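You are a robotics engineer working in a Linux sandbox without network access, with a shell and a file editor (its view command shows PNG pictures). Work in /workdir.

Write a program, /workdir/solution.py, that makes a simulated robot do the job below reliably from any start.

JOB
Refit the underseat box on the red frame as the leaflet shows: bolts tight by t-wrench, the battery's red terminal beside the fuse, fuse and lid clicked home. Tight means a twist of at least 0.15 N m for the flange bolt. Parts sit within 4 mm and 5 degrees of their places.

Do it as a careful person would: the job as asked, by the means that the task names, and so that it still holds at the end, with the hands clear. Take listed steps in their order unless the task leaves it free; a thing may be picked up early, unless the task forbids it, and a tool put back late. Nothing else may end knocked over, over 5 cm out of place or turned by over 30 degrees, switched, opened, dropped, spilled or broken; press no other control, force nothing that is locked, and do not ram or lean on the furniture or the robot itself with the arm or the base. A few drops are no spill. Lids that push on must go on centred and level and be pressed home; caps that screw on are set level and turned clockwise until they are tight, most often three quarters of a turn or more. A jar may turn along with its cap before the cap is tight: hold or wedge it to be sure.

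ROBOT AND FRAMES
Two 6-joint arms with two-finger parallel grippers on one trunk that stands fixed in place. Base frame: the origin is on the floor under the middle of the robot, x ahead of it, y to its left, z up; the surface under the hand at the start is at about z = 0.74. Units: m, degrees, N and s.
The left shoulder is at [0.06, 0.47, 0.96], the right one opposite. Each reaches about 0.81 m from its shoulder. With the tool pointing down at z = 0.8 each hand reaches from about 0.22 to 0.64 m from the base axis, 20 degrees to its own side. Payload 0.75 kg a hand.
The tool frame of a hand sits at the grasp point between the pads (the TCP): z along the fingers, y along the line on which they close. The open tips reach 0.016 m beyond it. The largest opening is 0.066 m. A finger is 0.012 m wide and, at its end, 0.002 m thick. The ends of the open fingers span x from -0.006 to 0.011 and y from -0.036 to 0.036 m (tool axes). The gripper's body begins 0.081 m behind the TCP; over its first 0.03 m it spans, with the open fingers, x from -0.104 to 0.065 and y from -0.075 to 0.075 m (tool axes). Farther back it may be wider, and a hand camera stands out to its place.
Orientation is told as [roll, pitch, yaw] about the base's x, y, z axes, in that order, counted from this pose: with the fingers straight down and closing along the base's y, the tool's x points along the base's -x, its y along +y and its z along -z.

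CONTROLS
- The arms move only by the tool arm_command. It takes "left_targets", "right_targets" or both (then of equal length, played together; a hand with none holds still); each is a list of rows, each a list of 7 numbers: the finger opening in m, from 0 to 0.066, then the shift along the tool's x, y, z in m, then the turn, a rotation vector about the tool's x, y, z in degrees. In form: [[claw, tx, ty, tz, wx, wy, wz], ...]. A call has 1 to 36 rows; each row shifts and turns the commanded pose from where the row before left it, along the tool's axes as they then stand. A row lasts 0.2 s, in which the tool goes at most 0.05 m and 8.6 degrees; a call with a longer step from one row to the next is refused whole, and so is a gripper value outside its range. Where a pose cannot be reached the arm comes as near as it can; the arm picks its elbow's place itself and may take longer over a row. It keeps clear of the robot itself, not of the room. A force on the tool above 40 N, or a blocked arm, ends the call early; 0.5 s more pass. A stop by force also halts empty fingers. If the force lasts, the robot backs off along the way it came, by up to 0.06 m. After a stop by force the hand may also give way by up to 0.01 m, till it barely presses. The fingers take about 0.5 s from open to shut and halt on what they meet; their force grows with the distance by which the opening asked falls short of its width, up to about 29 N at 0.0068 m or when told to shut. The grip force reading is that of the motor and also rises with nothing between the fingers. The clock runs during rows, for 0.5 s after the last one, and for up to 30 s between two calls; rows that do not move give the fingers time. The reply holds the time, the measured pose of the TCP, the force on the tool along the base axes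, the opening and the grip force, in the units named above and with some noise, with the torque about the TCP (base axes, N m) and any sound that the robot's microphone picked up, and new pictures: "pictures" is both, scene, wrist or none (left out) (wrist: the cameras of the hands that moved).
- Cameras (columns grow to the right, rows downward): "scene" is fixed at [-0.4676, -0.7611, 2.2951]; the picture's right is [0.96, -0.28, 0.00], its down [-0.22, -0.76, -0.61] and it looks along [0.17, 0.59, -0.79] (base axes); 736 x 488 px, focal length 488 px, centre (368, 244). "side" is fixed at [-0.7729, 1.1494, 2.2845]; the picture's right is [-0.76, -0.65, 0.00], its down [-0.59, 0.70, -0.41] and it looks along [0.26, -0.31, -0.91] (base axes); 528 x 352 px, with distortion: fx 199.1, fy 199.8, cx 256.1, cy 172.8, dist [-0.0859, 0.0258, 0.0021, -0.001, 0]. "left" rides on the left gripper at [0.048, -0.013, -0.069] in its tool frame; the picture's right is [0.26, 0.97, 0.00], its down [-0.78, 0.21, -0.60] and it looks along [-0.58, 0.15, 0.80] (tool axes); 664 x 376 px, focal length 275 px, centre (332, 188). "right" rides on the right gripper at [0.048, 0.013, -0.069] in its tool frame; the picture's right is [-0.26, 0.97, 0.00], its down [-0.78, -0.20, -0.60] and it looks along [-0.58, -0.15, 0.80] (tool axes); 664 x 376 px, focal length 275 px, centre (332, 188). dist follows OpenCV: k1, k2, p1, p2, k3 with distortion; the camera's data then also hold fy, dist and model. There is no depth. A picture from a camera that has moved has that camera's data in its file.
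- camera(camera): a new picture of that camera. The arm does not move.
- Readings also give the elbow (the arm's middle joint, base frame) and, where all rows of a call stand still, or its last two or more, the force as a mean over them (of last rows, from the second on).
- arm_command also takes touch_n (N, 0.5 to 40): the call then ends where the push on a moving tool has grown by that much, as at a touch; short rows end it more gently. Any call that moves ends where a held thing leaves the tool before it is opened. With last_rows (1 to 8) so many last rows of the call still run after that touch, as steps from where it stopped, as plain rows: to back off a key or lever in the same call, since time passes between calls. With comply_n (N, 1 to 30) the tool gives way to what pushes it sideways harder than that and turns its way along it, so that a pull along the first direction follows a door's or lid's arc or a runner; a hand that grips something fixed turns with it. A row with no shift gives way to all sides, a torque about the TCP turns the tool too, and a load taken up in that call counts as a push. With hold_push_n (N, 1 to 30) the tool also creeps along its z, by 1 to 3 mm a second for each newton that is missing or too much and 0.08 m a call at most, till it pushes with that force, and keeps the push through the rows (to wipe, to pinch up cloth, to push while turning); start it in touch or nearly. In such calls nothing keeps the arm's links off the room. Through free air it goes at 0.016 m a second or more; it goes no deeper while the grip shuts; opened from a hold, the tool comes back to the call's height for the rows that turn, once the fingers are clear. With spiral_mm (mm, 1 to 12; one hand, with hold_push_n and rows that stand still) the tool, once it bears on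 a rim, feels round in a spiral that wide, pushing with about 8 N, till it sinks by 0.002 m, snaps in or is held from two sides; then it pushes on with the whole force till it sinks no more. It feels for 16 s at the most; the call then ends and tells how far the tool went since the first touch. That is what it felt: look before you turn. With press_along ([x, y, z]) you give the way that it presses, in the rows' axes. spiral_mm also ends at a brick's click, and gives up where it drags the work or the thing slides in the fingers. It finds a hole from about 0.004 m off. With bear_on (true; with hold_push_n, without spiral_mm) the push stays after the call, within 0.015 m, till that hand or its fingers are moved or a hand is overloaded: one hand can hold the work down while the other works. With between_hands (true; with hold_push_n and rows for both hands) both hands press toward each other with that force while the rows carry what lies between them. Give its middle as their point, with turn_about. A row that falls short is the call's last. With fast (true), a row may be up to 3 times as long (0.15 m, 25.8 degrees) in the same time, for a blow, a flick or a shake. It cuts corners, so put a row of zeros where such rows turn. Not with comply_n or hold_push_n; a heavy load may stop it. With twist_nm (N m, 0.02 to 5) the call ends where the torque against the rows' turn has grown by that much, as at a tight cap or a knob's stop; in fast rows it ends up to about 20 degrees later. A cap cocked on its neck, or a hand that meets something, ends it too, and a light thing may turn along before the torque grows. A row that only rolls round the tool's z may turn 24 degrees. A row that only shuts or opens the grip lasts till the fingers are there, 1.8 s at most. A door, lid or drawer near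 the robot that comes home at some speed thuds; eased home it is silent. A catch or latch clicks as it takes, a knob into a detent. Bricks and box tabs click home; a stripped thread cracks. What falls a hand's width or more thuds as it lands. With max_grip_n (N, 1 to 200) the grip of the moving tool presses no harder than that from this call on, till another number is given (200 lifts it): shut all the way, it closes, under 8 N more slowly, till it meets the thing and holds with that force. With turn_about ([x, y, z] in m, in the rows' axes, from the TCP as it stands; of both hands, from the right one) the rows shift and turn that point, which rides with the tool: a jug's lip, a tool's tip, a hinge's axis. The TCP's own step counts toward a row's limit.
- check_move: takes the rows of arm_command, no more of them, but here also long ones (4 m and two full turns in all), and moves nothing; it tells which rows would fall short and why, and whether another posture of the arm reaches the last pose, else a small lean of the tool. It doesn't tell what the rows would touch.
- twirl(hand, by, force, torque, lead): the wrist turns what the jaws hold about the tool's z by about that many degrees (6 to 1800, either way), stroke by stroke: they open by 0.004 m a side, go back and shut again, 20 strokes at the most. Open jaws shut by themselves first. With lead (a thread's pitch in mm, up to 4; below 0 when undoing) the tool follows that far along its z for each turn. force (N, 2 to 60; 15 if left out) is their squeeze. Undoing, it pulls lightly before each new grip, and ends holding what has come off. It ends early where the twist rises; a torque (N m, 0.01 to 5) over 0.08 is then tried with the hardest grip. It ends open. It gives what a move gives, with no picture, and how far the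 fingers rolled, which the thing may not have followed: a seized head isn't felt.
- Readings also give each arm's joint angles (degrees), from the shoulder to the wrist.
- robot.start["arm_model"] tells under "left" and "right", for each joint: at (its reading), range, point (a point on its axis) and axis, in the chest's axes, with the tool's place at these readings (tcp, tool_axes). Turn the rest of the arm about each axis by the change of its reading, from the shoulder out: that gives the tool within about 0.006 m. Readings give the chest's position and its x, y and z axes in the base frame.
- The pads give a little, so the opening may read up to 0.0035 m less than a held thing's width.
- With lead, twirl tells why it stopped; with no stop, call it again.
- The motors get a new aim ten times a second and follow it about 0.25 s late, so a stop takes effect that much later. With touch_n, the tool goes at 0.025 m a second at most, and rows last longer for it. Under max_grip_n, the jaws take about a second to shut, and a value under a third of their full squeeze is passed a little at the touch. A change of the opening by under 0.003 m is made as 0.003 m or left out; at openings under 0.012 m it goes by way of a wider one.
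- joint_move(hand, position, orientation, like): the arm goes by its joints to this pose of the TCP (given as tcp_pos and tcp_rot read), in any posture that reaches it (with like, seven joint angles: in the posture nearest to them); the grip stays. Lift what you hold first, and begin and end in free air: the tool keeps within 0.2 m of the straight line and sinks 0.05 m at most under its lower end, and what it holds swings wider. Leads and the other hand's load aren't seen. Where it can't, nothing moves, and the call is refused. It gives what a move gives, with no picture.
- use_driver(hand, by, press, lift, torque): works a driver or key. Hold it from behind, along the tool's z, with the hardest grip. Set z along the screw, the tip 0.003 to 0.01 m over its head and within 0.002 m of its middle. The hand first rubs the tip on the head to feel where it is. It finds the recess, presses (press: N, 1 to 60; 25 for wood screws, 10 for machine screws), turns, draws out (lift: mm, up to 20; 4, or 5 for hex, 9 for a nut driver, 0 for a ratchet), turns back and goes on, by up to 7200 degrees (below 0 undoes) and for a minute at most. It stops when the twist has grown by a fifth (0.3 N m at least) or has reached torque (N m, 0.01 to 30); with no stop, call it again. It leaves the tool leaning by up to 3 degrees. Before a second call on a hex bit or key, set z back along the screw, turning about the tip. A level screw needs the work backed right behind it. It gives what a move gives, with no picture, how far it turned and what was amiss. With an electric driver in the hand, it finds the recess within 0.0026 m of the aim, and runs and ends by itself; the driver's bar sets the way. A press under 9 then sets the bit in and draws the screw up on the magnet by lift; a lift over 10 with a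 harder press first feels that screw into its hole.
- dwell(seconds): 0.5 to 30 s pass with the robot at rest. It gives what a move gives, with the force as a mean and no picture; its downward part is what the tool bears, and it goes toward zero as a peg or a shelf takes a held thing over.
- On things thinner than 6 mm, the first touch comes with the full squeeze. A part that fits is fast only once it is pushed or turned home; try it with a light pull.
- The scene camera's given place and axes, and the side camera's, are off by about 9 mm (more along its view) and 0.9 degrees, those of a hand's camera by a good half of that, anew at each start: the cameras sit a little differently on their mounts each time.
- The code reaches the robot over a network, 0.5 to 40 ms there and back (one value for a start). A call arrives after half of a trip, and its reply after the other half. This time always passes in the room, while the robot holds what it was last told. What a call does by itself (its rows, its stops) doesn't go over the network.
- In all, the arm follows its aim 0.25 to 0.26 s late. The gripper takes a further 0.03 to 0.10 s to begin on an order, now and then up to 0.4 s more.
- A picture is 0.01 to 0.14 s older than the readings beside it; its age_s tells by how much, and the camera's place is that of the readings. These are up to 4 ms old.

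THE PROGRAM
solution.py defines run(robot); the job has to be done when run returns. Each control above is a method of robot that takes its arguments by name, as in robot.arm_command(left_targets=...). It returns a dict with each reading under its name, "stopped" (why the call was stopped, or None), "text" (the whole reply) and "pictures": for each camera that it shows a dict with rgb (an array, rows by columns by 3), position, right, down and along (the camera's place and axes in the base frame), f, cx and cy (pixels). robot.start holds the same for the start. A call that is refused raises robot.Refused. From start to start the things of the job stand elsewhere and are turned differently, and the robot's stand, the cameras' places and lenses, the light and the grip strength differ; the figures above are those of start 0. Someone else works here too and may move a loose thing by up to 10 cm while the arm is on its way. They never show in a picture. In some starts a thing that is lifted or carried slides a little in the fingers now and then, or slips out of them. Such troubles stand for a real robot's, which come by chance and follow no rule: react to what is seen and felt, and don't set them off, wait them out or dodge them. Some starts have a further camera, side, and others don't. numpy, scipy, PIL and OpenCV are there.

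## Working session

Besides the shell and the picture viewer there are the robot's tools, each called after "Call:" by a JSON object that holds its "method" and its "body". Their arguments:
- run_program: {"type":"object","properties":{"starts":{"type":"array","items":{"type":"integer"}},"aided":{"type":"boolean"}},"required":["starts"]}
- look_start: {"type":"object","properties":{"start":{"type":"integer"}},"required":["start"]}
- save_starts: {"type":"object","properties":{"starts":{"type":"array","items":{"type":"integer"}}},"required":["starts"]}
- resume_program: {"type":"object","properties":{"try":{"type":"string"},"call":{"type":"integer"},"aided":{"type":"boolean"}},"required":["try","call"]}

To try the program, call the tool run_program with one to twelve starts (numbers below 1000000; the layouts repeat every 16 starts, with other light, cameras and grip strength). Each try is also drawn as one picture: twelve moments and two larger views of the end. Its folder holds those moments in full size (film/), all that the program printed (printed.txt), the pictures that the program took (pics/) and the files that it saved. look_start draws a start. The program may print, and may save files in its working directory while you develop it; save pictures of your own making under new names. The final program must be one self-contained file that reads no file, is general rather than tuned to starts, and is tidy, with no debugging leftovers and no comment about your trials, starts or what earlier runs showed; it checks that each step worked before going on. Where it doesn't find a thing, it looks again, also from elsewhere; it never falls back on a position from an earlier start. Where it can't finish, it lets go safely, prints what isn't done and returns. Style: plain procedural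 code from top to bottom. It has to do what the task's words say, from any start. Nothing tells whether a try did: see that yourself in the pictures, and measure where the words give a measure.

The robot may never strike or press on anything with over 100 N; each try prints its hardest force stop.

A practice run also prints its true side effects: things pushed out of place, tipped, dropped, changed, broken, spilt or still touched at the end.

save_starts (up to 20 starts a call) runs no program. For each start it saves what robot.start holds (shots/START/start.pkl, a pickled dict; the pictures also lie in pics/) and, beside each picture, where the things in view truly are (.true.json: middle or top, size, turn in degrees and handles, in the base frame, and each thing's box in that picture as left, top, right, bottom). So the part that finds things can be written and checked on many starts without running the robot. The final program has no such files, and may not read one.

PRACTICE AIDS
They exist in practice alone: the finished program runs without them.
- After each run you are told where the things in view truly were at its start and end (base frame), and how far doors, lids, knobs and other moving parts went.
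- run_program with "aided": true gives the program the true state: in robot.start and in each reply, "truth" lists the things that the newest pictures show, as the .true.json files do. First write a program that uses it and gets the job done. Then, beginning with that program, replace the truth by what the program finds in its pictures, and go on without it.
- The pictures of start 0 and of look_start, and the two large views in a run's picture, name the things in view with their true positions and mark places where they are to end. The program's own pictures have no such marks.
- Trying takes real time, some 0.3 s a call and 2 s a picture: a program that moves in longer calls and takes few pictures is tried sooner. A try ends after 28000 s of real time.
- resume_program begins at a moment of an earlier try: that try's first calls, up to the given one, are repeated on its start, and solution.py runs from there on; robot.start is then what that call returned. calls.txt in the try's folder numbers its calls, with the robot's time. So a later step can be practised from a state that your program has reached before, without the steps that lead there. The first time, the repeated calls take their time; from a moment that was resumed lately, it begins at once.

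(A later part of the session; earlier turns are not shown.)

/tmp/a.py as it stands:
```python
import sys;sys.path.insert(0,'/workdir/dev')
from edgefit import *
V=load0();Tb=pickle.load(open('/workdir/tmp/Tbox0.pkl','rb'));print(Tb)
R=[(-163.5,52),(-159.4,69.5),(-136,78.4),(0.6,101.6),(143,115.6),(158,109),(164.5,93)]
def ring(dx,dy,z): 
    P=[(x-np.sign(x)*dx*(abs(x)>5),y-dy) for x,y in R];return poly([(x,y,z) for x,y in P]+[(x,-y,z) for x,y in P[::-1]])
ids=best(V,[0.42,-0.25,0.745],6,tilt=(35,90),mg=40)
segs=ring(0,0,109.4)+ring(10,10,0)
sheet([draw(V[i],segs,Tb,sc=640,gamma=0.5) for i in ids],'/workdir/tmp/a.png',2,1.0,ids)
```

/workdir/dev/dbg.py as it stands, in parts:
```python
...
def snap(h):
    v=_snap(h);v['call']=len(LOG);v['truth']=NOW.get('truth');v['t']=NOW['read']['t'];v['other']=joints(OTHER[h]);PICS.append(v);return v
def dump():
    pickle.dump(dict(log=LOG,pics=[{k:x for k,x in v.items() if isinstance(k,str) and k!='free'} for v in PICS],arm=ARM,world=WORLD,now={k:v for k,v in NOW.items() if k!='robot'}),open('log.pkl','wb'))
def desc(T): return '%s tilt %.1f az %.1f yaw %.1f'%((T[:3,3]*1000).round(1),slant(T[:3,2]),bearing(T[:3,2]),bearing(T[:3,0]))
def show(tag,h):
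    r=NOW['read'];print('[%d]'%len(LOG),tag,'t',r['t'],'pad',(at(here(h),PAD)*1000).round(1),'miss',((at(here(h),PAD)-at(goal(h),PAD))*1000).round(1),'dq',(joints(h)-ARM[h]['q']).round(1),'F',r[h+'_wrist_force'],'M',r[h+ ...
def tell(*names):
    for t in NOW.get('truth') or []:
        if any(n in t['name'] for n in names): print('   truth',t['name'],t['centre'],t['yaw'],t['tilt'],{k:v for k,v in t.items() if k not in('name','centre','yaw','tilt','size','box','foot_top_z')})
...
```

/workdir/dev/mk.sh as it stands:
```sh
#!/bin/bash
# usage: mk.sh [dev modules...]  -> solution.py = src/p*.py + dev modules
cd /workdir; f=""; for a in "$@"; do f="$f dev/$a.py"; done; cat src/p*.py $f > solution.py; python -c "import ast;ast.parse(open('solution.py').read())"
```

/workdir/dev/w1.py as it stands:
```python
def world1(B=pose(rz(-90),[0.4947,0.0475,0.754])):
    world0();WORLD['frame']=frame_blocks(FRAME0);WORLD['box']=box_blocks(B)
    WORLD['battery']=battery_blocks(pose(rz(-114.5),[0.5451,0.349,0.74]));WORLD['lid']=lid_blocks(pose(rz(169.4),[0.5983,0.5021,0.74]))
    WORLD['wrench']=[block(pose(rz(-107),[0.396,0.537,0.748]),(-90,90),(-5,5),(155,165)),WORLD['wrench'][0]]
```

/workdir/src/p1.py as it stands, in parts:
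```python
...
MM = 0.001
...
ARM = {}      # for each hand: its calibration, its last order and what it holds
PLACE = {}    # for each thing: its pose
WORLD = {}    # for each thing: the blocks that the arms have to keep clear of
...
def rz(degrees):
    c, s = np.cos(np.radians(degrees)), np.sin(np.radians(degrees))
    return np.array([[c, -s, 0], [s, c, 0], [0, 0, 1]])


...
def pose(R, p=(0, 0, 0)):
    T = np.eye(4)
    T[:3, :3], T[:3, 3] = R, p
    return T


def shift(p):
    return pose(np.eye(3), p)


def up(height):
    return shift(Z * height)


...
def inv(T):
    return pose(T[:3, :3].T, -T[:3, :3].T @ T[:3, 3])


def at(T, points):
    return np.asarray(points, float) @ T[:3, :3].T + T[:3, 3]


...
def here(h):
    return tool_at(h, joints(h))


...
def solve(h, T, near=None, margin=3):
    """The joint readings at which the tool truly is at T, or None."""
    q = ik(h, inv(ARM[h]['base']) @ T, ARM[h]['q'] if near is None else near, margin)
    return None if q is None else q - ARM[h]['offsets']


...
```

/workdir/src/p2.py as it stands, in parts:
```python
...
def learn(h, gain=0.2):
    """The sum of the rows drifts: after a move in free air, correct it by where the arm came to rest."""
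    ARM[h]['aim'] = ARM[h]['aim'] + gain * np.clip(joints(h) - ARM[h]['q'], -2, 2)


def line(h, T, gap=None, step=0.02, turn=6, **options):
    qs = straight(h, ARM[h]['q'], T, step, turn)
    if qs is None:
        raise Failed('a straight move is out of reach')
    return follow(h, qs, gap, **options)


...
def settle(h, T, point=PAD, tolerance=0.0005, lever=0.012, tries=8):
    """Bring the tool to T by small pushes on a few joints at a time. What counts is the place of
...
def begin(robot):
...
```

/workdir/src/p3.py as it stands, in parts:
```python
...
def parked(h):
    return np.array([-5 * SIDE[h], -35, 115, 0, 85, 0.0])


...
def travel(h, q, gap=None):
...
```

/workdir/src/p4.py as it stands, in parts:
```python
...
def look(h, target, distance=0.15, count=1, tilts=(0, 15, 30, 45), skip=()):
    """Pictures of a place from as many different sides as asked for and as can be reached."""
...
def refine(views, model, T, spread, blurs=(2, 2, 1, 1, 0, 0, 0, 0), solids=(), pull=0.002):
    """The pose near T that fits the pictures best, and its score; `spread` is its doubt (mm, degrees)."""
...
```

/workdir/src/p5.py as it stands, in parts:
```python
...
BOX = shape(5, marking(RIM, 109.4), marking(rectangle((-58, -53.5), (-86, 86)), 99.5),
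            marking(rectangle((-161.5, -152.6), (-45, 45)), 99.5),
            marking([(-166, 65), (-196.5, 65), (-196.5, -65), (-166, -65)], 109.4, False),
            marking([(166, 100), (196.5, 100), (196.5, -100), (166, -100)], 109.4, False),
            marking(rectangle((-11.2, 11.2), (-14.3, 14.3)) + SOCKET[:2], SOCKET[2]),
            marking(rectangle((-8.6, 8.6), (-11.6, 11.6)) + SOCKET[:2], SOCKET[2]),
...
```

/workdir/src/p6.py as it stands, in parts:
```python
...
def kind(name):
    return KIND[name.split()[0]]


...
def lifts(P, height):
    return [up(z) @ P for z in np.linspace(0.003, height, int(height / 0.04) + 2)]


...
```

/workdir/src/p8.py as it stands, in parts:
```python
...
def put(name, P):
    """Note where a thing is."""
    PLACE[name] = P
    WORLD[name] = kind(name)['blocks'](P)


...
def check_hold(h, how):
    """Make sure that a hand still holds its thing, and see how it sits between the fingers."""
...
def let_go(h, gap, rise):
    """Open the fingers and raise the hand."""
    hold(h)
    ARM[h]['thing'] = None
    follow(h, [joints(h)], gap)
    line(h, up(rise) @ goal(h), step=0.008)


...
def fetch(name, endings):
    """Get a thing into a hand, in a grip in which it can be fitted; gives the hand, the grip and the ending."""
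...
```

```bash
cd /workdir; ls runs; tail -5 runs/034*/calls.txt; ls runs/034*; tail -30 runs/034*/printed.txt; cat dev/off.py; cat dev/lay.py
```

```text
002_start1
003_start0
004_start0
005_start0
006_start0
007_start0
008_start0
009_start0
010_start0
011_start0
012_start0
013_start0
014_start0
015_start0
016_start0
017_start0
018_start0
019_start0
020_start0
021_start0
022_start0
023_start0
024_start0
025_start0
026_start0
027_start0
028_start0
029_start0
030_start0
031_start0
032_start0
033_start0
034_start0
622 795.8 s camera
623 795.9 s camera
624 797.2 s arm_command
625 797.2 s camera
626 797.3 s camera
calls.txt
film
film.png
log.pkl
pics
printed.txt
solution.py
fuse [287.  -11.1 740. ] tilt 1.1 az -138.4 yaw 0.6 0.3465045933399319
   truth fuse block [0.288, -0.009, 0.757] -180.0 0 {}
   pre fuse [0.5 6.5 0.2] tilt 0.0 az -48.5 yaw -1.2 [ 0.541 -0.107  0.009] 0.43106326507780673
   settle True 3 [0.3 0.1 0.6] [-0.1 -0.1  0.1]
   settle True 0 [-0.1  0.5  0.1] [0.2 0.1 0.1]
   hold fuse [ 1.3 -0.1 -0.6] tilt 0.9 az -124.7 yaw -0.2 0.4167912079818634
   hold fuse [-0.2  0.1 -0.2] tilt 1.0 az -134.5 yaw 2.8 0.3728422046136374
   settle True 4 [-0.4 -0.3  0. ] [ 0.1 -0.   0.1]
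   enter 0 0 [ 0.7  0.8 11. ] tilt 0.2 az -120.7 yaw -0.0
   settle True 3 [-0.  -0.2 -0.7] [ 0.   0.3 -0.2]
   enter 1 0 [-0.5 -0.2 10.3] tilt 0.3 az -110.0 yaw -0.3
[68] entered t 790.1 pad [444.3 117.5 852.8] miss [-0.4 -1.   2.3] dq [-0.2 -0.3  0.   0.1  0.   0.2] F [0.6, -1.6, 0.2] M [0.23, 0.1, 0.01] gap 0.021 29.0
    thing [-0.5 -0.2 10.3] tilt 0.3 az -110.0 yaw -0.3
   truth fuse block [0.444, 0.121, 0.842] 87.0 3 {}
[71] d 0 t 791.7 pad [444.7 117.1 846.6] miss [ 0.4 -0.4  4.1] dq [-0.  -0.3 -0.3  0.   0.5 -0.7] F [-0.7, 0.4, 1.2] M [-0.16, 0.05, 0.15] gap 0.021 28.5
    thing [-0.1  0.   4.1] tilt 0.1 az -119.8 yaw 0.7
   truth fuse block [0.444, 0.12, 0.835] 88.0 3 {}
[74] d 4 t 793.1 pad [444.7 117.  845.5] miss [ 0.4 -0.5  7. ] dq [-0.  -0.6 -0.3 -0.   0.6 -0.7] F [-7.6, 6.5, 2.5] M [0.05, 0.22, 0.21] gap 0.021 29.0
    thing [-0.   0.1  3. ] tilt 0.3 az -128.3 yaw 0.7
   truth fuse block [0.444, 0.12, 0.834] 88.0 3 {}
[77] d 8 t 794.4 pad [444.8 116.9 845.3] miss [ 0.5 -0.6 10.8] dq [-0.  -0.8 -0.7 -0.   1.2 -0.7] F [-6.4, 6.5, 8.6] M [0.19, 0.36, 0.24] gap 0.021 28.9
    thing [0.1 0.2 2.8] tilt 0.3 az -128.3 yaw 0.7
   truth fuse block [0.444, 0.12, 0.834] 88.0 3 {}
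   [80 arm_command] heard: snap
[80] d 12 t 795.8 pad [444.6 116.3 844.1] miss [ 0.4 -1.2 13.6] dq [-0.1 -1.1 -0.6  0.   1.3 -0.8] F [-13.3, 12.2, 9.9] M [-0.13, -0.16, 0.15] gap 0.021 28.7
    thing [0.8 0.1 1.6] tilt 0.5 az -124.3 yaw 0.7
   truth fuse block [0.444, 0.12, 0.833] 88.0 3 {}
[83] d 16 t 797.2 pad [444.7 116.2 844. ] miss [ 0.4 -1.3 17.5] dq [-0.  -1.8 -0.3 -0.1  1.1 -0.7] F [-3.2, 3.4, 17.4] M [0.36, 0.39, 0.15] gap 0.021 28.7
    thing [1.  0.3 1.5] tilt 0.9 az -139.0 yaw 0.7
   truth fuse block [0.444, 0.12, 0.833] 88.0 3 {}
"offline access to the program's functions"
import pickle,sys,glob,time,json
for _f in sorted(glob.glob('/workdir/src/p*.py')): exec(compile(open(_f).read(),_f,'exec'))
exec(open('/workdir/dev/c0.py').read().split('def cal0')[0])
np.set_printoptions(precision=4,suppress=True,linewidth=200)
class Dummy:
    def __init__(s,n): s.start=pickle.load(open(f'/workdir/shots/{n}/start.pkl','rb'))
    def joint_move(s,**k): return s.start
def cal0():
    for h in HANDS: ARM[h]['base'],ARM[h]['offsets'],ARM[h]['mount']=[np.array(a) for a in CAL0[h]]
begin(Dummy(0));cal0()
def rundir(run): return glob.glob('/workdir/runs/%03d_*'%int(run))[0] if str(run).isdigit() else '/workdir/runs/'+run
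def oldviews(run,calls=None):
    L=pickle.load(open(rundir(run)+'/log.pkl','rb'));V=[]
    for i,(n,kw,e,cmd) in enumerate(L):
        if 't' in e: NOW['read']=e
        for h,p in e.get('pictures',{}).items():
            if h in HANDS and (calls is None or i in calls): V.append(place_view(dict(hand=h,rgb=p['rgb'],q=joints(h),gap=opening(h),call=i)))
    return V
def gam(im,g=0.7): return (255*(im/255)**g).astype(np.uint8)
def overlay(v,model,T,size=300,margin=12,g=0.8,solids=(),col=(0,255,0)):
    P,n,w=seen_edges(v,model,T,solids);al=project(v['camera'],at(T,model['points']))
    c=np.clip((al.min(0)+al.max(0))/2,0,[663,375]);r=min(np.ptp(al,axis=0).max()/2+margin,330);s=size/(2*r)
    M=np.array([[s,0,size/2-s*c[0]],[0,s,size/2-s*c[1]]])
    im=cv2.warpAffine(gam(v['rgb'],g),M,(size,size),flags=cv2.INTER_CUBIC)
    for p in project(v['camera'],P)*s+M[:,2]: cv2.circle(im,tuple(np.clip(p*4,-9999,9999).round().astype(int).tolist()),4,col,-1,shift=2)
    return im
def sheet(ims,cols=4,sc=1,labels=None,out='/workdir/tmp/a.png'):
    ims=[cv2.resize(np.ascontiguousarray(i),None,fx=sc,fy=sc,interpolation=cv2.INTER_AREA if sc<1 else cv2.INTER_CUBIC) for i in ims]
    h=max(i.shape[0] for i in ims);w=max(i.shape[1] for i in ims)
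    M=np.zeros((h*((len(ims)+cols-1)//cols),w*cols,3),np.uint8)
    for j,i in enumerate(ims):
        if i.ndim==2: i=np.dstack([i]*3)
        i=i.copy()
        if labels is not None: cv2.putText(i,str(labels[j]),(3,14),0,0.5,(255,255,0),1)
        M[(j//cols)*h:(j//cols)*h+i.shape[0],(j%cols)*w:(j%cols)*w+i.shape[1]]=i
    cv2.imwrite(out,M[:,:,::-1])
def desc(T): return '%s tilt %.1f az %.1f yaw %.1f'%((T[:3,3]*1000).round(1),slant(T[:3,2]),bearing(T[:3,2]),bearing(T[:3,0]))
def load(run):
    D=pickle.load(open(rundir(run)+'/log.pkl','rb'));ARM.update(D['arm']);WORLD.clear();WORLD.update(D['world']);NOW.update(D['now'])
    for v in D['pics']: v['free']=free_pixels(v['hand'],v['gap'])
    return D['pics'],D['log']
def views0():
    "the 153 calibrated views of start 0 before anything was moved"
    V,R,*_=pickle.load(open('/workdir/tmp/kba_full.pkl','rb'));W=[]
    for v,T in zip(V,R[0]): W.append(dict(hand=v['h'],rgb=v['rgb'],camera=T,gap=v['gap'],free=free_pixels(v['h'],v['gap']),call=len(W)))
    return W
def seeing(V,p,far=0.3,border=40):
    out=[]
    for v in V:
        u=project(v['camera'],p);d=np.linalg.norm(v['camera'][:3,3]-p)
        if d<far and border<u[0]<664-border and border<u[1]<376-border and v['free'][int(u[1]),int(u[0])] and (p-v['camera'][:3,3])@v['camera'][:3,2]>0: out.append((d,len(out),v))
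    return [v for _,_,v in sorted(out)]
def fitdims(groups,build,p,spread,steps=(1,0.5,0.25),solids=()):
    "groups: list of [views,T]"
    p=dict(p)
    def sc(p):
        m=build(**p);return np.mean([edge_scores(V,m,T,np.zeros((1,6)),0,solids)[0][0] for V,T in groups])
    for st in steps:
        for g in groups: g[1]=refine(g[0],build(**p),g[1],spread,(1,0,0,0),solids)[0]
        best=sc(p)
        for k in p:
            for d in(st,-st):
                while True:
                    n=dict(p);n[k]+=d;s=sc(n)
                    if s<=best: break
                    p,best=n,s
        print(p,round(best,4),[desc(g[1]) for g in groups])
    return p
def ortho(v,O,ex,ey,w,h,res):
    W,H=int(w/res),int(h/res);T=v['camera']
    A=np.c_[np.array(ex)*res,np.array(ey)*res,np.array(O)-np.array(ex)*res*(W-1)/2-np.array(ey)*res*(H-1)/2-T[:3,3]]
    return cv2.warpPerspective(v['rgb'],LENS@T[:3,:3].T@A,(W,H),flags=cv2.INTER_CUBIC|cv2.WARP_INVERSE_MAP)
def grid(im,res,step=0.01,c=(0,0),sg=(1,1)):
    im=im.copy();H,W=im.shape[:2]
    us=[[(int(round((k*step-c[ax])*sg[ax]/res+(N-1)/2)),k) for k in range(-200,200)] for ax,N in((0,W),(1,H))]
    for ax,N in((0,W),(1,H)):
        us[ax]=[(u,k) for u,k in us[ax] if 0<=u<N]
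        for u,k in us[ax]:
            if k%2==0: cv2.putText(im,str(int(round(k*step*1000))),(u-10,12) if ax==0 else (2,u+4),0,0.35,(0,255,255),1)
    for u,_ in us[0]:
        for w,_ in us[1]: im[w,u]=(0,255,0)
    return im
"layouts from the truth, for offline planning"
exec(open('/workdir/dev/off.py').read())
sys.path.insert(0,'/workdir/dev');from truth import truth,W
def layout(s):
    begin(Dummy(s));wx,wy=W[s];D=shift([wx-.395,wy-.54,0]);F=D@pose(rz(-90),[0.495,0.048,0.74])
    for h in HANDS: ARM[h]['q']=parked(h)
    WORLD['frame']=frame_blocks(F)
    WORLD['rack']=[block(D,(357,417),(286+2,496+2),(740,748)),block(D,(373,401),(305,447),(740,761.5))]
    WORLD['stand']=[block(D,(366,426),(503,571),(740,750)),block(D,(378,414),(519,555),(740,797))]
    WORLD['wrench']=[block(D,(391,401),(532,542),(790,913)),block(D,(306,486),(532,542),(903,913))]
    WORLD['room']=[block(D@pose(rz(2)@ry(-54),[0.695,0.384,0.74]),(0,330),(-212,212),(-200,3)),block(D,(-600,510),(-1000,-620),(0,2000)),block(np.eye(4),(-150,60),(-100,100),(0,1500))]
    P={};n=0
    for t in truth(s):
        c=np.array(t['centre']);k={'underseat box':'box','slim battery':'battery','battery lid':'lid','fuse block':'fuse','flange bolt':'bolt'}.get(t['name'])
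        if k in('box','battery','lid'): P[k]=pose(rz(t['yaw']),[c[0],c[1],0.74])
        elif k=='fuse': R=rz(t['yaw']+180)@ry(t['tilt']);P[k]=pose(R,c-R[:,2]*0.017)
        elif k=='bolt':
            n+=1;R=rz(t['yaw']+180)@ry(t['tilt']);P['bolt %d'%n]=resting(BOLT,R,[c[0],c[1],0.748 if c[2]>0.753 else 0.74]*np.ones(3))
    for k,T in P.items(): WORLD[k]=kind(k)['blocks'](T)
    NOW['spots']=np.array([(x,y,0.74) for x in np.arange(wx-0.14+0.033,0.75,0.015) for y in np.arange(-0.55,wy+0.05,0.02)])
    return F,P
```

```bash
cd /workdir; cat dev/e11.py dev/e12.py dev/e13.py dev/e14.py dev/e16.py dev/e17.py dev/e9.py
```

```text
def run(robot):
    begin(robot);world0()
    try:
        h='left';ARM[h]['gap']=0
        G=pose(ry(-119),[0.0072,0.0003,0.0152]);tip=at(G,[0,0,-0.0097])
        collar=np.array([0.4477,0.2291,0.864]);hole=np.array([0.4455,0.2295,0.8588])
        def st(tag):
            show(tag,h);print('   tip',((at(here(h),tip)-hole)*1000).round(1));snap(h);snap('right')
            for t in NOW['truth']:
                if 'bolt' in t['name'] and t['centre'][2]>0.8 or 'box' in t['name']: print('       ',t['centre'],t['yaw'],t['tilt'],t['foot_top_z'])
        def swing(a0,a1,dz,**k):
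            qs=trace(h,ARM[h]['q'],[tool_on(pointing(a,61),hole+Z*dz,tip) for a in np.linspace(a0,a1,int(abs(a1-a0)/6)+2)[1:]])
            print(least_room(h,qs,0.02,('other arm',),0.02));follow(h,qs,**k)
        st('start')
        swing(-50,-108,-0.004);st('turn')
        for i in range(7):
            follow(h,[joints(h)]);grip(h,0.022);st('open')
            swing(-108,-48,0.0);learn(h);settle(h,tip,hole,0.0007,tries=3);st('back')
            grip(h,0);st('shut')
            swing(-48,-108,-0.003);st('turn')
        follow(h,[joints(h)]);grip(h,0.022);line(h,up(0.03)@goal(h));st('end')
    finally: dump()
WRENCH=shape(4,prism(ring(4.5,16),28,160,True),prism(ring(8.5,24),0,28,True))
def run(robot):
    begin(robot);world0()
    try:
        h='left'
        hole=np.array([0.4455,0.2295,0.868])
        V=look(h,hole,0.12,2,skip=('frame',))
        fits=[refine(V,BOLT,pose(rz(a),hole),[1,1,1,0.3,0.3,10]) for a in(0,20,40)]
        for T,s in fits: print(desc(T),s)
        park('right')
        W=np.array([0.396,0.537,0.748]);pad=np.array([0.0027,0,0.004])
        del WORLD['wrench']
        best=[]
        for az in range(-90,100,15):
            T=tool_on(pointing(az,90),W+0.098*Z,pad);q=solve(h,T);q2=solve(h,T@up(-0.05))
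            if q is not None and q2 is not None: print(az,q.round(),q2.round(),clearance(h,q,0.04))
        T=tool_on(pointing(60,90),W+0.098*Z,pad)
        world0();travel(h,solve(h,T@up(-0.06)),0.04);snap(h);del WORLD['wrench']
        line(h,T,step=0.01);learn(h);settle(h,pad,at(T,pad));snap(h)
        print(grip(h,0));show('shut',h);snap(h);tell('wrench')
        G=inv(here(h))@shift(W)
        hold(h,at(G,np.r_[lattice((0,0),(0,0),(0,160)),lattice((-90,90),(0,0),(160,160))]),0.19,at(G,[0,0,0.12]),at(G,[0,0,0]))
        line(h,up(0.07)@T,step=0.008);show('up',h);snap(h);tell('wrench')
        T=pose(pointing(-60,90),[0.40,0.12,1.13]);travel(h,solve(h,T));show('mid',h);snap(h);tell('wrench')
        print('G',G.tolist())
        c=at(here(h)@G,[0,0,0]);print(c)
        for tl in((130,140),(90,),(90,)):
            for v in look('right',c,0.13,1,tilts=tl): print(desc(v['camera']));tell('wrench')
    finally: dump()
def run(robot):
    begin(robot);world0()
    try:
        h='left';ARM[h]['gap']=0;del WORLD['wrench']
        G=np.array([[-0.0037, -0.01272, -0.99991, 0.1003], [-0.91386, 0.40602, -0.00179, 0.001], [0.40601, 0.91377, -0.01313, 0.0047], [0.0, 0.0, 0.0, 1.0]]);tip=G[:3,3]
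        held=at(G,np.r_[lattice((0,0),(0,0),(0,160)),lattice((-90,90),(0,0),(160,160))])
        hold(h,held,0.19,at(G,[0,0,0.12]),tip)
        top=np.array([0.4453,0.2293,0.8766])
        def st(tag):
            show(tag,h);print('   tip',((at(here(h),tip)-top)*1000).round(1));snap(h);snap('right')
            for t in NOW['truth']:
                if 'bolt' in t['name'] and t['centre'][2]>0.8 or 'wrench' in t['name']: print('       ',t['name'],t['centre'],t['yaw'],t['tilt'],t['foot_top_z'])
        def swing(a0,a1,dz,**k):
            qs=trace(h,ARM[h]['q'],[tool_on(pointing(a,90),top+Z*dz,tip) for a in np.linspace(a0,a1,int(abs(a1-a0)/6)+2)[1:]])
            follow(h,qs,**k)
        park('right')
        T=tool_on(pointing(10,90),top,tip)
        travel(h,solve(h,up(0.03)@T));print(ARM[h]['q'])
        look('right',top+0.01*Z,0.17,1,tilts=(60,70),skip=('frame',))
        line(h,up(0.003)@T,step=0.008);learn(h);settle(h,tip,top+0.003*Z,0.0004);st('hover')
        line(h,up(-0.004)@T,step=0.003);st('touch')
        for a in range(10,-80,-15):
            swing(a,a-15,-0.008);st('a %d'%(a-15))
    finally: dump()
def run(robot):
    begin(robot);world0()
    try:
        h='left';ARM[h]['gap']=0;del WORLD['wrench']
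        tip=np.array([0.1003,0.001,0.0047])
        hold(h)
        top=np.array([0.4453,0.2293,0.8766-0.0085])
        def st(tag,pic=True):
            r=NOW['read']
            if pic: snap(h)
            snap('right')
            b=[t for t in NOW['truth'] if 'bolt' in t['name'] and t['centre'][2]>0.8];w=[t for t in NOW['truth'] if 'wrench' in t['name']]
            print('[%d] %s t %.0f tip %s F %s M %s gap %s'%(len(LOG),tag,r['t'],((at(here(h),tip)-top)*1000).round(1),r[h+'_wrist_force'],r[h+'_ft_torque'],opening(h)),*[(t['centre'],t['yaw'],t['tilt']) for t in b+w])
        def swing(a0,a1,dz,**k):
            qs=trace(h,ARM[h]['q'],[tool_on(pointing(a,90),top+Z*dz,tip) for a in np.linspace(a0,a1,int(abs(a1-a0)/6)+2)[1:]])
            return follow(h,qs,**k)
        a=-80
        for i in range(22):
            grip(h,0.02)
            if i<3: st('open')
            swing(a,25,0);learn(h)
            st('back',i<3)
            grip(h,0)
            if i<3: st('shut')
            ok=swing(25,-89,0,twist_nm=0.1);st('turn %d'%i)
            a=-89 if ok else bearing(here(h)[:3,2])
    finally: dump()
def run(robot):
    begin(robot);world0()
    try:
        h='left';ARM[h]['gap']=0;del WORLD['wrench']
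        tip=np.array([0.1003,0.001,0.0047])
        hold(h)
        top=np.array([0.4453,0.2293,0.8655])
        def st(tag,pic=False):
            r=NOW['read']
            if pic: snap(h)
            snap('right')
            b=[t for t in NOW['truth'] if 'bolt' in t['name'] and t['centre'][2]>0.8];w=[t for t in NOW['truth'] if 'wrench' in t['name']]
            print('[%d] %s t %.0f az %.1f tip %s F %s M %s gap %s'%(len(LOG),tag,r['t'],bearing(here(h)[:3,2]),((at(here(h),tip)-top)*1000).round(1),r[h+'_wrist_force'],r[h+'_ft_torque'],opening(h)),*[(t['centre'],t['yaw'],t['tilt']) for t in b+w])
        def path(a0,a1,dz): return trace(h,ARM[h]['q'],[tool_on(pointing(a,90),top+Z*dz,tip) for a in np.linspace(a0,a1,int(abs(a1-a0)/6)+2)[1:]])
        def swing(a0,a1,dz,**k): return follow(h,path(a0,a1,dz),**k)
        def raw(a0,a1,dz,**k):
            qs=path(a0,a1,dz);ARM[h]['q']=qs[-1];return send(h,[aim(h,q) for q in qs],**k)
        grip(h,0.066);st('wide',True)
        look('right',top+0.1*Z,0.25,1,tilts=(60,70),skip=('frame',))
        swing(-89,-30,0.002);st('wide',True)
        swing(-30,26,0.002);learn(h);st('wide',True)
        tip=np.array([0.0027+0.16,0,0.022])
        T=tool_on(pointing(26,90),top,tip)
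        line(h,up(-0.06)@T);line(h,T);learn(h);settle(h,tip-0.16*X,top+0.16*Z);st('high',True);grip(h,0);st('shut',True)
        for a in range(26,-30,-2):
            ok=raw(a,a-2,0);st('lever %d'%(a-2),a%10==0)
            if not ok or abs(NOW['read'][h+'_ft_torque'][2])>2: break
        follow(h,[joints(h)]);st('ease');grip(h,0.066);st('open',True)
    finally: dump()
def run(robot):
    begin(robot);world0()
    try:
        h='left';del WORLD['wrench']
        top=np.array([0.4453,0.2293,0.8655]);tip=np.array([0.1003,0,0.0047])
        line(h,up(-0.06)@goal(h));line(h,tool_on(pointing(-30,90),top,tip));learn(h);settle(h,tip-0.1*X,top+0.1*Z);grip(h,0);show('shut',h)
        G=inv(here(h))@pose(rz(159),top);tip=G[:3,3];print(desc(G))
        hold(h,at(G,np.r_[lattice((0,0),(0,0),(0,160)),lattice((-90,90),(0,0),(160,160))]),0.19,at(G,[0,0,0.12]),tip)
        line(h,up(0.04)@goal(h),step=0.005);show('up',h);snap(h);snap('right');tell('wrench')
        park('right')
        W=np.array([0.396,0.537,0.748])
        for az in range(-180,180,15):
            T=tool_on(pointing(az,90),W,tip);q=solve(h,T);q2=solve(h,up(0.06)@T)
            if q is not None and q2 is not None: print(az,q.round(),q2.round(),clearance(h,q,0.04,('load',)))
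        T=tool_on(pointing(60,90),W,tip)
        travel(h,solve(h,up(0.075)@T));line(h,up(0.053)@T,step=0.008);learn(h);settle(h,tip,W+0.053*Z);snap(h);tell('wrench')
        line(h,up(0.035)@T,step=0.003);show('in',h);line(h,up(0.001)@T,step=0.006);show('down',h);snap(h);tell('wrench')
        hold(h);grip(h,0.04);line(h,T@up(-0.06));snap(h);tell('wrench');world0()
        WORLD['wrench']=[block(shift(W),(-90,90),(-90,90),(150,170)),WORLD['wrench'][0]]
        # battery
        B=pose(rz(-114),[0.5455,0.349,0.74])
        look(h,at(B,[0,0,0.087]),0.2,2,skip=('battery',))
        look(h,[0.494,0.159,0.79],0.22,3,tilts=(0,10,20),skip=('frame',))
    finally: dump()
def run(robot):
    begin(robot);world0()
    try:
        park('right');h='left'
        c=np.array([0.4316,0.4125,0.74])
        V=look(h,c+0.007*Z,0.14,2);B,s=fit_bolt(V,c);print(desc(B),s)
        axis=unit(B[:3,2]*[1,1,0]);across=np.cross(Z,axis);opts=[]
        for lean,flip in product((0,-15,15,-30,30),(1,-1)):
            T=lowered(tool_on(facing(-rot(across,lean)@Z,flip*across),at(B,[0,0,0.003])),0.7405);q=solve(h,T)
            if q is not None: opts.append((min(clearance(h,q,0.024,tips=0.02),0.015)-abs(lean)*1e-5,lean,flip,T));print(lean,flip,q.round(),opts[-1][0])
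        T=max(opts,key=lambda o:o[0])[3]
        print('gap',pinch(h,T,0.024));show('pinch',h);v=snap(h);tell('bolt')
        G=inv(here(h))@B
        line(h,up(0.04)@T);snap(h);tell('bolt')
        S=pose(rz(100-bearing(axis))@B[:3,:3],[0.30,0.03,B[2,3]])
        T=S@inv(G);travel(h,solve(h,up(0.03)@T));line(h,T,step=0.005);settle(h,PAD,at(T,PAD),0.001,(0.3,0.3,1));show('lay',h)
        grip(h,0.024);snap(h);line(h,up(0.04)@T,step=0.01);v=snap(h);tell('bolt')
        c=S[:3,3]*[1,1,0]+0.74*Z
        B,s=fit_bolt([v]+look(h,c+0.007*Z,0.13,1),c,8);print(desc(B),s)
        axis=unit(B[:3,2]*[1,1,0]);across=np.cross(Z,axis)
        R=pointing(bearing(-axis),43,180)
        T=lowered(tool_on(R,at(B,[0,0,0.005])),0.7403);q=solve(h,T);print(q,clearance(h,q,0.024,tips=0.02))
        print('gap',pinch(h,T,0.024));show('pinch',h);v=snap(h);tell('bolt')
        G=inv(here(h))@B;print('in hand',desc(G))
        line(h,up(0.04)@T);v=snap(h);tell('bolt')
        B,s=refine([v],BOLT,v['tool']@G,[1,1,1,5,5,5]);G=inv(v['tool'])@B;print('in hand',desc(G),s)
        travel(h,solve(h,pose(pointing(-60,60),[0.42,0.1,0.98])))
        v=snap(h)
        for w in look('right',at(here(h)@G,[0,0,0]),0.14,2,tilts=(60,75,90,105)): pass
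        print('G',G.tolist())
    finally: dump()
```

```bash
cd /workdir; cat > dev/e23.py <<'EOF'
def locate(name):
    P=PLACE[name];K=kind(name)
    V=look('left',at(P,np.array(K['centre'])*MM),0.2,2,skip=(name,));P,s=refine(V,K['model'],P,[2,2,0.5,1,1,4]);print(name,desc(P),s)
    put(name,P);tell(name)
def run(robot):
    begin(robot);BX=pose(rz(-90.2),[0.4956,0.0463,0.7538]);world1(BX)
    try:
        h='left';ARM[h]['gap']=0;put('battery',BX@shift([-0.1119,0,0.0044]));del WORLD['fuse']
        for i,(x,y,z) in enumerate([(0.4438,0.4712,0.747),(0.389,0.481,0.755),(0.364,0.321,0.755)]): put('bolt %d'%i,shift([x,y,z]))
        let_go(h,0.03,0.06);snap(h);tell('fuse')
        V=look(h,at(BX,[-0.107,0,0.1]),0.2,2,skip=('box','battery'));B,s=refine(V,BOX,BX,[1,1,1,0.3,0.3,0.3]);print('box',desc(B),s);tell('fuse','box')
        put('lid',pose(rz(169.4),[0.5983,0.5021,0.74]))
        ends=[lifts(B@shift([-.107,0,.0995]),0.04)]
        h,how,way=fetch('lid',ends);P=up(-0.003)@way[0];I=ARM[h]['inside'];print(h,desc(I))
        def st(tag,n='lid'):
            show(tag,h);print('    thing',desc(inv(P)@here(h)@I));snap(h);snap('right');tell(n)
        travel(h,solve(h,way[-1]@inv(I),solve(h,P@inv(I),parked(h))));check_hold(h,how);I=ARM[h]['inside']
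        look('right',P[:3,3]+0.01*Z,0.22,1,tilts=(30,45),skip=('box','battery'))
        T=P@inv(I);line(h,up(0.014)@T,step=0.008);learn(h);settle(h,up(0.013)@T,I[:3,3],0.0005,0.06);st('hover')
        for d in(-8,-4,0,4,8,12,16,20,24):
            line(h,up(-d*MM)@T,step=0.003);st('d %d'%d)
    finally: dump()
EOF
dev/mk.sh dbg c1 w0 w1 e23
```

```text
(no output)
```

Call:
{"method": "resume_program", "body": {"try": "034_start0", "call": 626, "aided": true}}

```text
start 0: the program ran to its end; ended at 872 s after 66 calls; force stops 0; side effects: battery lid is still touched; picture: runs/035_start0/film.png
truly, at the start (base frame, m): underseat box middle [0.55, -0.319, 0.795], turned -29.0 degrees; slim battery middle [0.544, 0.352, 0.787], turned -114.0 degrees; flange bolt middle [0.442, 0.474, 0.747], turned -140.0 degrees; flange bolt middle [0.388, 0.484, 0.755], turned -108.0 degrees; flange bolt middle [0.429, 0.415, 0.747], turned 37.0 degrees; fuse block middle [0.307, 0.223, 0.748], turned -166.0 degrees; battery lid middle [0.597, 0.506, 0.749], turned 169.0 degrees; short t-wrench middle [0.395, 0.54, 0.83], turned 0.0 degrees; leaflet middle [0.794, 0.387, 0.873], turned -88.0 degrees
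truly, at the end (base frame, m): underseat box middle [0.496, 0.05, 0.809], turned -90.0 degrees; flange bolt middle [0.445, 0.232, 0.863], turned -137.0 degrees; flange bolt middle [0.363, 0.324, 0.755], turned 79.0 degrees; battery lid middle [0.496, 0.157, 0.864], turned -91.0 degrees; leaflet middle [0.794, 0.387, 0.873], turned -88.0 degrees; short t-wrench middle [0.395, 0.54, 0.83], turned -107.0 degrees
ng [ 0.  -0.3 13.2] tilt 0.2 az -163.2 yaw -0.1
   truth battery lid [0.495, 0.157, 0.877] -91.0 1 {}
[40] d -8 t 860.6 pad [494.1 133.2 872.8] miss [ 0.1 -0.  -0.3] dq [-0.  -0.1  0.3  0.1 -0.3 -0.2] F [6.9, -5.4, 0.5] M [0.13, 0.12, 0.02] gap 0.0109 29.5
    thing [0.  0.1 7.7] tilt 0.2 az -102.2 yaw 0.1
   truth battery lid [0.496, 0.157, 0.871] -91.0 1 {}
[43] d -4 t 862.0 pad [494.6 133.  869.1] miss [ 0.6 -0.2 -0. ] dq [ 0.  -0.   0.1 -0.  -0.2 -0.2] F [-4.2, 4.0, -1.8] M [-0.11, -0.02, 0.01] gap 0.0109 29.0
    thing [0.3 0.5 3.9] tilt 0.2 az -134.1 yaw 0.3
   truth battery lid [0.496, 0.157, 0.867] -91.0 1 {}
[46] d 0 t 863.3 pad [494.6 132.2 867.7] miss [ 0.6 -1.   2.5] dq [-0.1 -0.1 -0.3  0.1  0.1 -0.1] F [-1.6, 0.8, 0.8] M [0.12, 0.28, 0.0] gap 0.0109 29.3
    thing [1.  0.6 2.5] tilt 0.3 az -113.2 yaw 0.0
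   truth battery lid [0.496, 0.157, 0.865] -91.0 1 {}
   [49 arm_command] heard: snap
[49] d 4 t 864.7 pad [494.7 132.4 865.1] miss [ 0.7 -0.9  4. ] dq [ 0.  -0.3 -0.2 -0.1  0.1 -0.2] F [3.9, -3.4, 3.3] M [-0.15, -0.38, 0.01] gap 0.0112 29.4
    thing [ 1.   0.7 -0.1] tilt 0.4 az -141.7 yaw 0.2
   truth battery lid [0.496, 0.157, 0.864] -91.0 0 {}
[52] d 8 t 866.1 pad [494.7 132.3 865.1] miss [ 0.7 -0.9  7.9] dq [-0.  -0.8 -0.  -0.   0.1 -0.3] F [3.8, -3.8, 7.2] M [0.4, 0.38, 0.03] gap 0.0112 29.4
    thing [ 1.   0.7 -0.2] tilt 0.7 az -128.2 yaw 0.2
   truth battery lid [0.496, 0.157, 0.864] -91.0 0 {}
[55] d 12 t 867.6 pad [494.9 132.4 864.9] miss [ 0.9 -0.9 11.8] dq [-0.1 -0.9 -0.6  0.1  0.8 -0.3] F [1.4, -1.3, 13.8] M [0.42, 0.37, 0.05] gap 0.0112 29.0
    thing [ 1.   0.9 -0.3] tilt 0.7 az -121.3 yaw 0.2
   truth battery lid [0.496, 0.157, 0.864] -91.0 0 {}
[58] d 16 t 869.0 pad [495.  132.3 864.9] miss [ 1.  -0.9 15.7] dq [-0.  -1.4 -0.5  0.   0.9 -0.3] F [-3.0, 3.4, 15.4] M [0.17, -0.18, 0.02] gap 0.0112 29.0
    thing [ 1.   1.1 -0.4] tilt 0.9 az -125.8 yaw 0.2
   truth battery lid [0.496, 0.157, 0.864] -91.0 0 {}
[61] d 20 t 870.4 pad [495.1 132.3 864.9] miss [ 1.  -0.9 19.7] dq [-0.1 -1.8 -0.6  0.2  1.2 -0.5] F [-0.7, 0.7, 18.3] M [0.26, 0.45, 0.04] gap 0.0112 28.9
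    thing [ 1.   1.1 -0.4] tilt 1.1 az -119.9 yaw 0.4
   truth battery lid [0.496, 0.157, 0.864] -91.0 0 {}
[64] d 24 t 871.8 pad [495.2 132.2 864.2] miss [ 1.2 -1.1 23.1] dq [-0.1 -2.2 -0.4  0.2  1.2 -0.2] F [-10.0, 7.1, 20.1] M [-0.06, -0.28, 0.06] gap 0.0112 29.1
    thing [ 1.2  1.4 -1.2] tilt 1.4 az -120.8 yaw 0.1
   truth battery lid [0.496, 0.157, 0.864] -91.0 0 {}
```

```bash
cd /workdir; head -30 runs/035*/printed.txt
```

```text
   truth fuse block [0.444, 0.121, 0.833] 88.0 0 {}
box [495.1  46.7 753.9] tilt 0.1 az -101.4 yaw -90.3 0.4082398335471345
   truth underseat box [0.496, 0.05, 0.809] -90.0 0 {}
   truth fuse block [0.444, 0.121, 0.833] 88.0 0 {}
lid [598.3 502.4 740.1] tilt 0.1 az -179.0 yaw 169.3 0.42623322694442245
   truth battery lid [0.597, 0.506, 0.749] 169.0 0 {}
   pre lid [-6.3  7.7 -0. ] tilt 0.1 az 122.7 yaw -0.8 [ 0.144  0.101 -0.142] 0.40238562376405795
   settle False 4 [ 0.6 -0.1  0.6] [-0.  -0.2  0.2]
   settle True 0 [-0.4  0.2  0.4] [-0.   0.2  0.2]
   hold lid [ 0.1 -0.2 -0.3] tilt 0.2 az 62.9 yaw -0.0 0.4366592571763749
left [  2.6 -20.9  23.8] tilt 179.8 az 27.1 yaw 90.0
   hold lid [0.4 1.2 0.4] tilt 0.8 az 46.6 yaw 1.0 0.45812505541761017
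   settle True 6 [-0.3 -0.   0.2] [-0.2 -0.1 -0.1]
[37] hover t 859.2 pad [493.7 133.3 878.4] miss [0. 0. 0.] dq [0. 0. 0. 0. 0. 0.] F [-0.3, -0.2, -0.8] M [-0.05, 0.09, 0.02] gap 0.0109 29.1
    thing [ 0.  -0.3 13.2] tilt 0.2 az -163.2 yaw -0.1
   truth battery lid [0.495, 0.157, 0.877] -91.0 1 {}
[40] d -8 t 860.6 pad [494.1 133.2 872.8] miss [ 0.1 -0.  -0.3] dq [-0.  -0.1  0.3  0.1 -0.3 -0.2] F [6.9, -5.4, 0.5] M [0.13, 0.12, 0.02] gap 0.0109 29.5
    thing [0.  0.1 7.7] tilt 0.2 az -102.2 yaw 0.1
   truth battery lid [0.496, 0.157, 0.871] -91.0 1 {}
[43] d -4 t 862.0 pad [494.6 133.  869.1] miss [ 0.6 -0.2 -0. ] dq [ 0.  -0.   0.1 -0.  -0.2 -0.2] F [-4.2, 4.0, -1.8] M [-0.11, -0.02, 0.01] gap 0.0109 29.0
    thing [0.3 0.5 3.9] tilt 0.2 az -134.1 yaw 0.3
   truth battery lid [0.496, 0.157, 0.867] -91.0 1 {}
[46] d 0 t 863.3 pad [494.6 132.2 867.7] miss [ 0.6 -1.   2.5] dq [-0.1 -0.1 -0.3  0.1  0.1 -0.1] F [-1.6, 0.8, 0.8] M [0.12, 0.28, 0.0] gap 0.0109 29.3
    thing [1.  0.6 2.5] tilt 0.3 az -113.2 yaw 0.0
   truth battery lid [0.496, 0.157, 0.865] -91.0 1 {}
   [49 arm_command] heard: snap
[49] d 4 t 864.7 pad [494.7 132.4 865.1] miss [ 0.7 -0.9  4. ] dq [ 0.  -0.3 -0.2 -0.1  0.1 -0.2] F [3.9, -3.4, 3.3] M [-0.15, -0.38, 0.01] gap 0.0112 29.4
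    thing [ 1.   0.7 -0.1] tilt 0.4 az -141.7 yaw 0.2
   truth battery lid [0.496, 0.157, 0.864] -91.0 0 {}
[52] d 8 t 866.1 pad [494.7 132.3 865.1] miss [ 0.7 -0.9  7.9] dq [-0.  -0.8 -0.  -0.   0.1 -0.3] F [3.8, -3.8, 7.2] M [0.4, 0.38, 0.03] gap 0.0112 29.4
```

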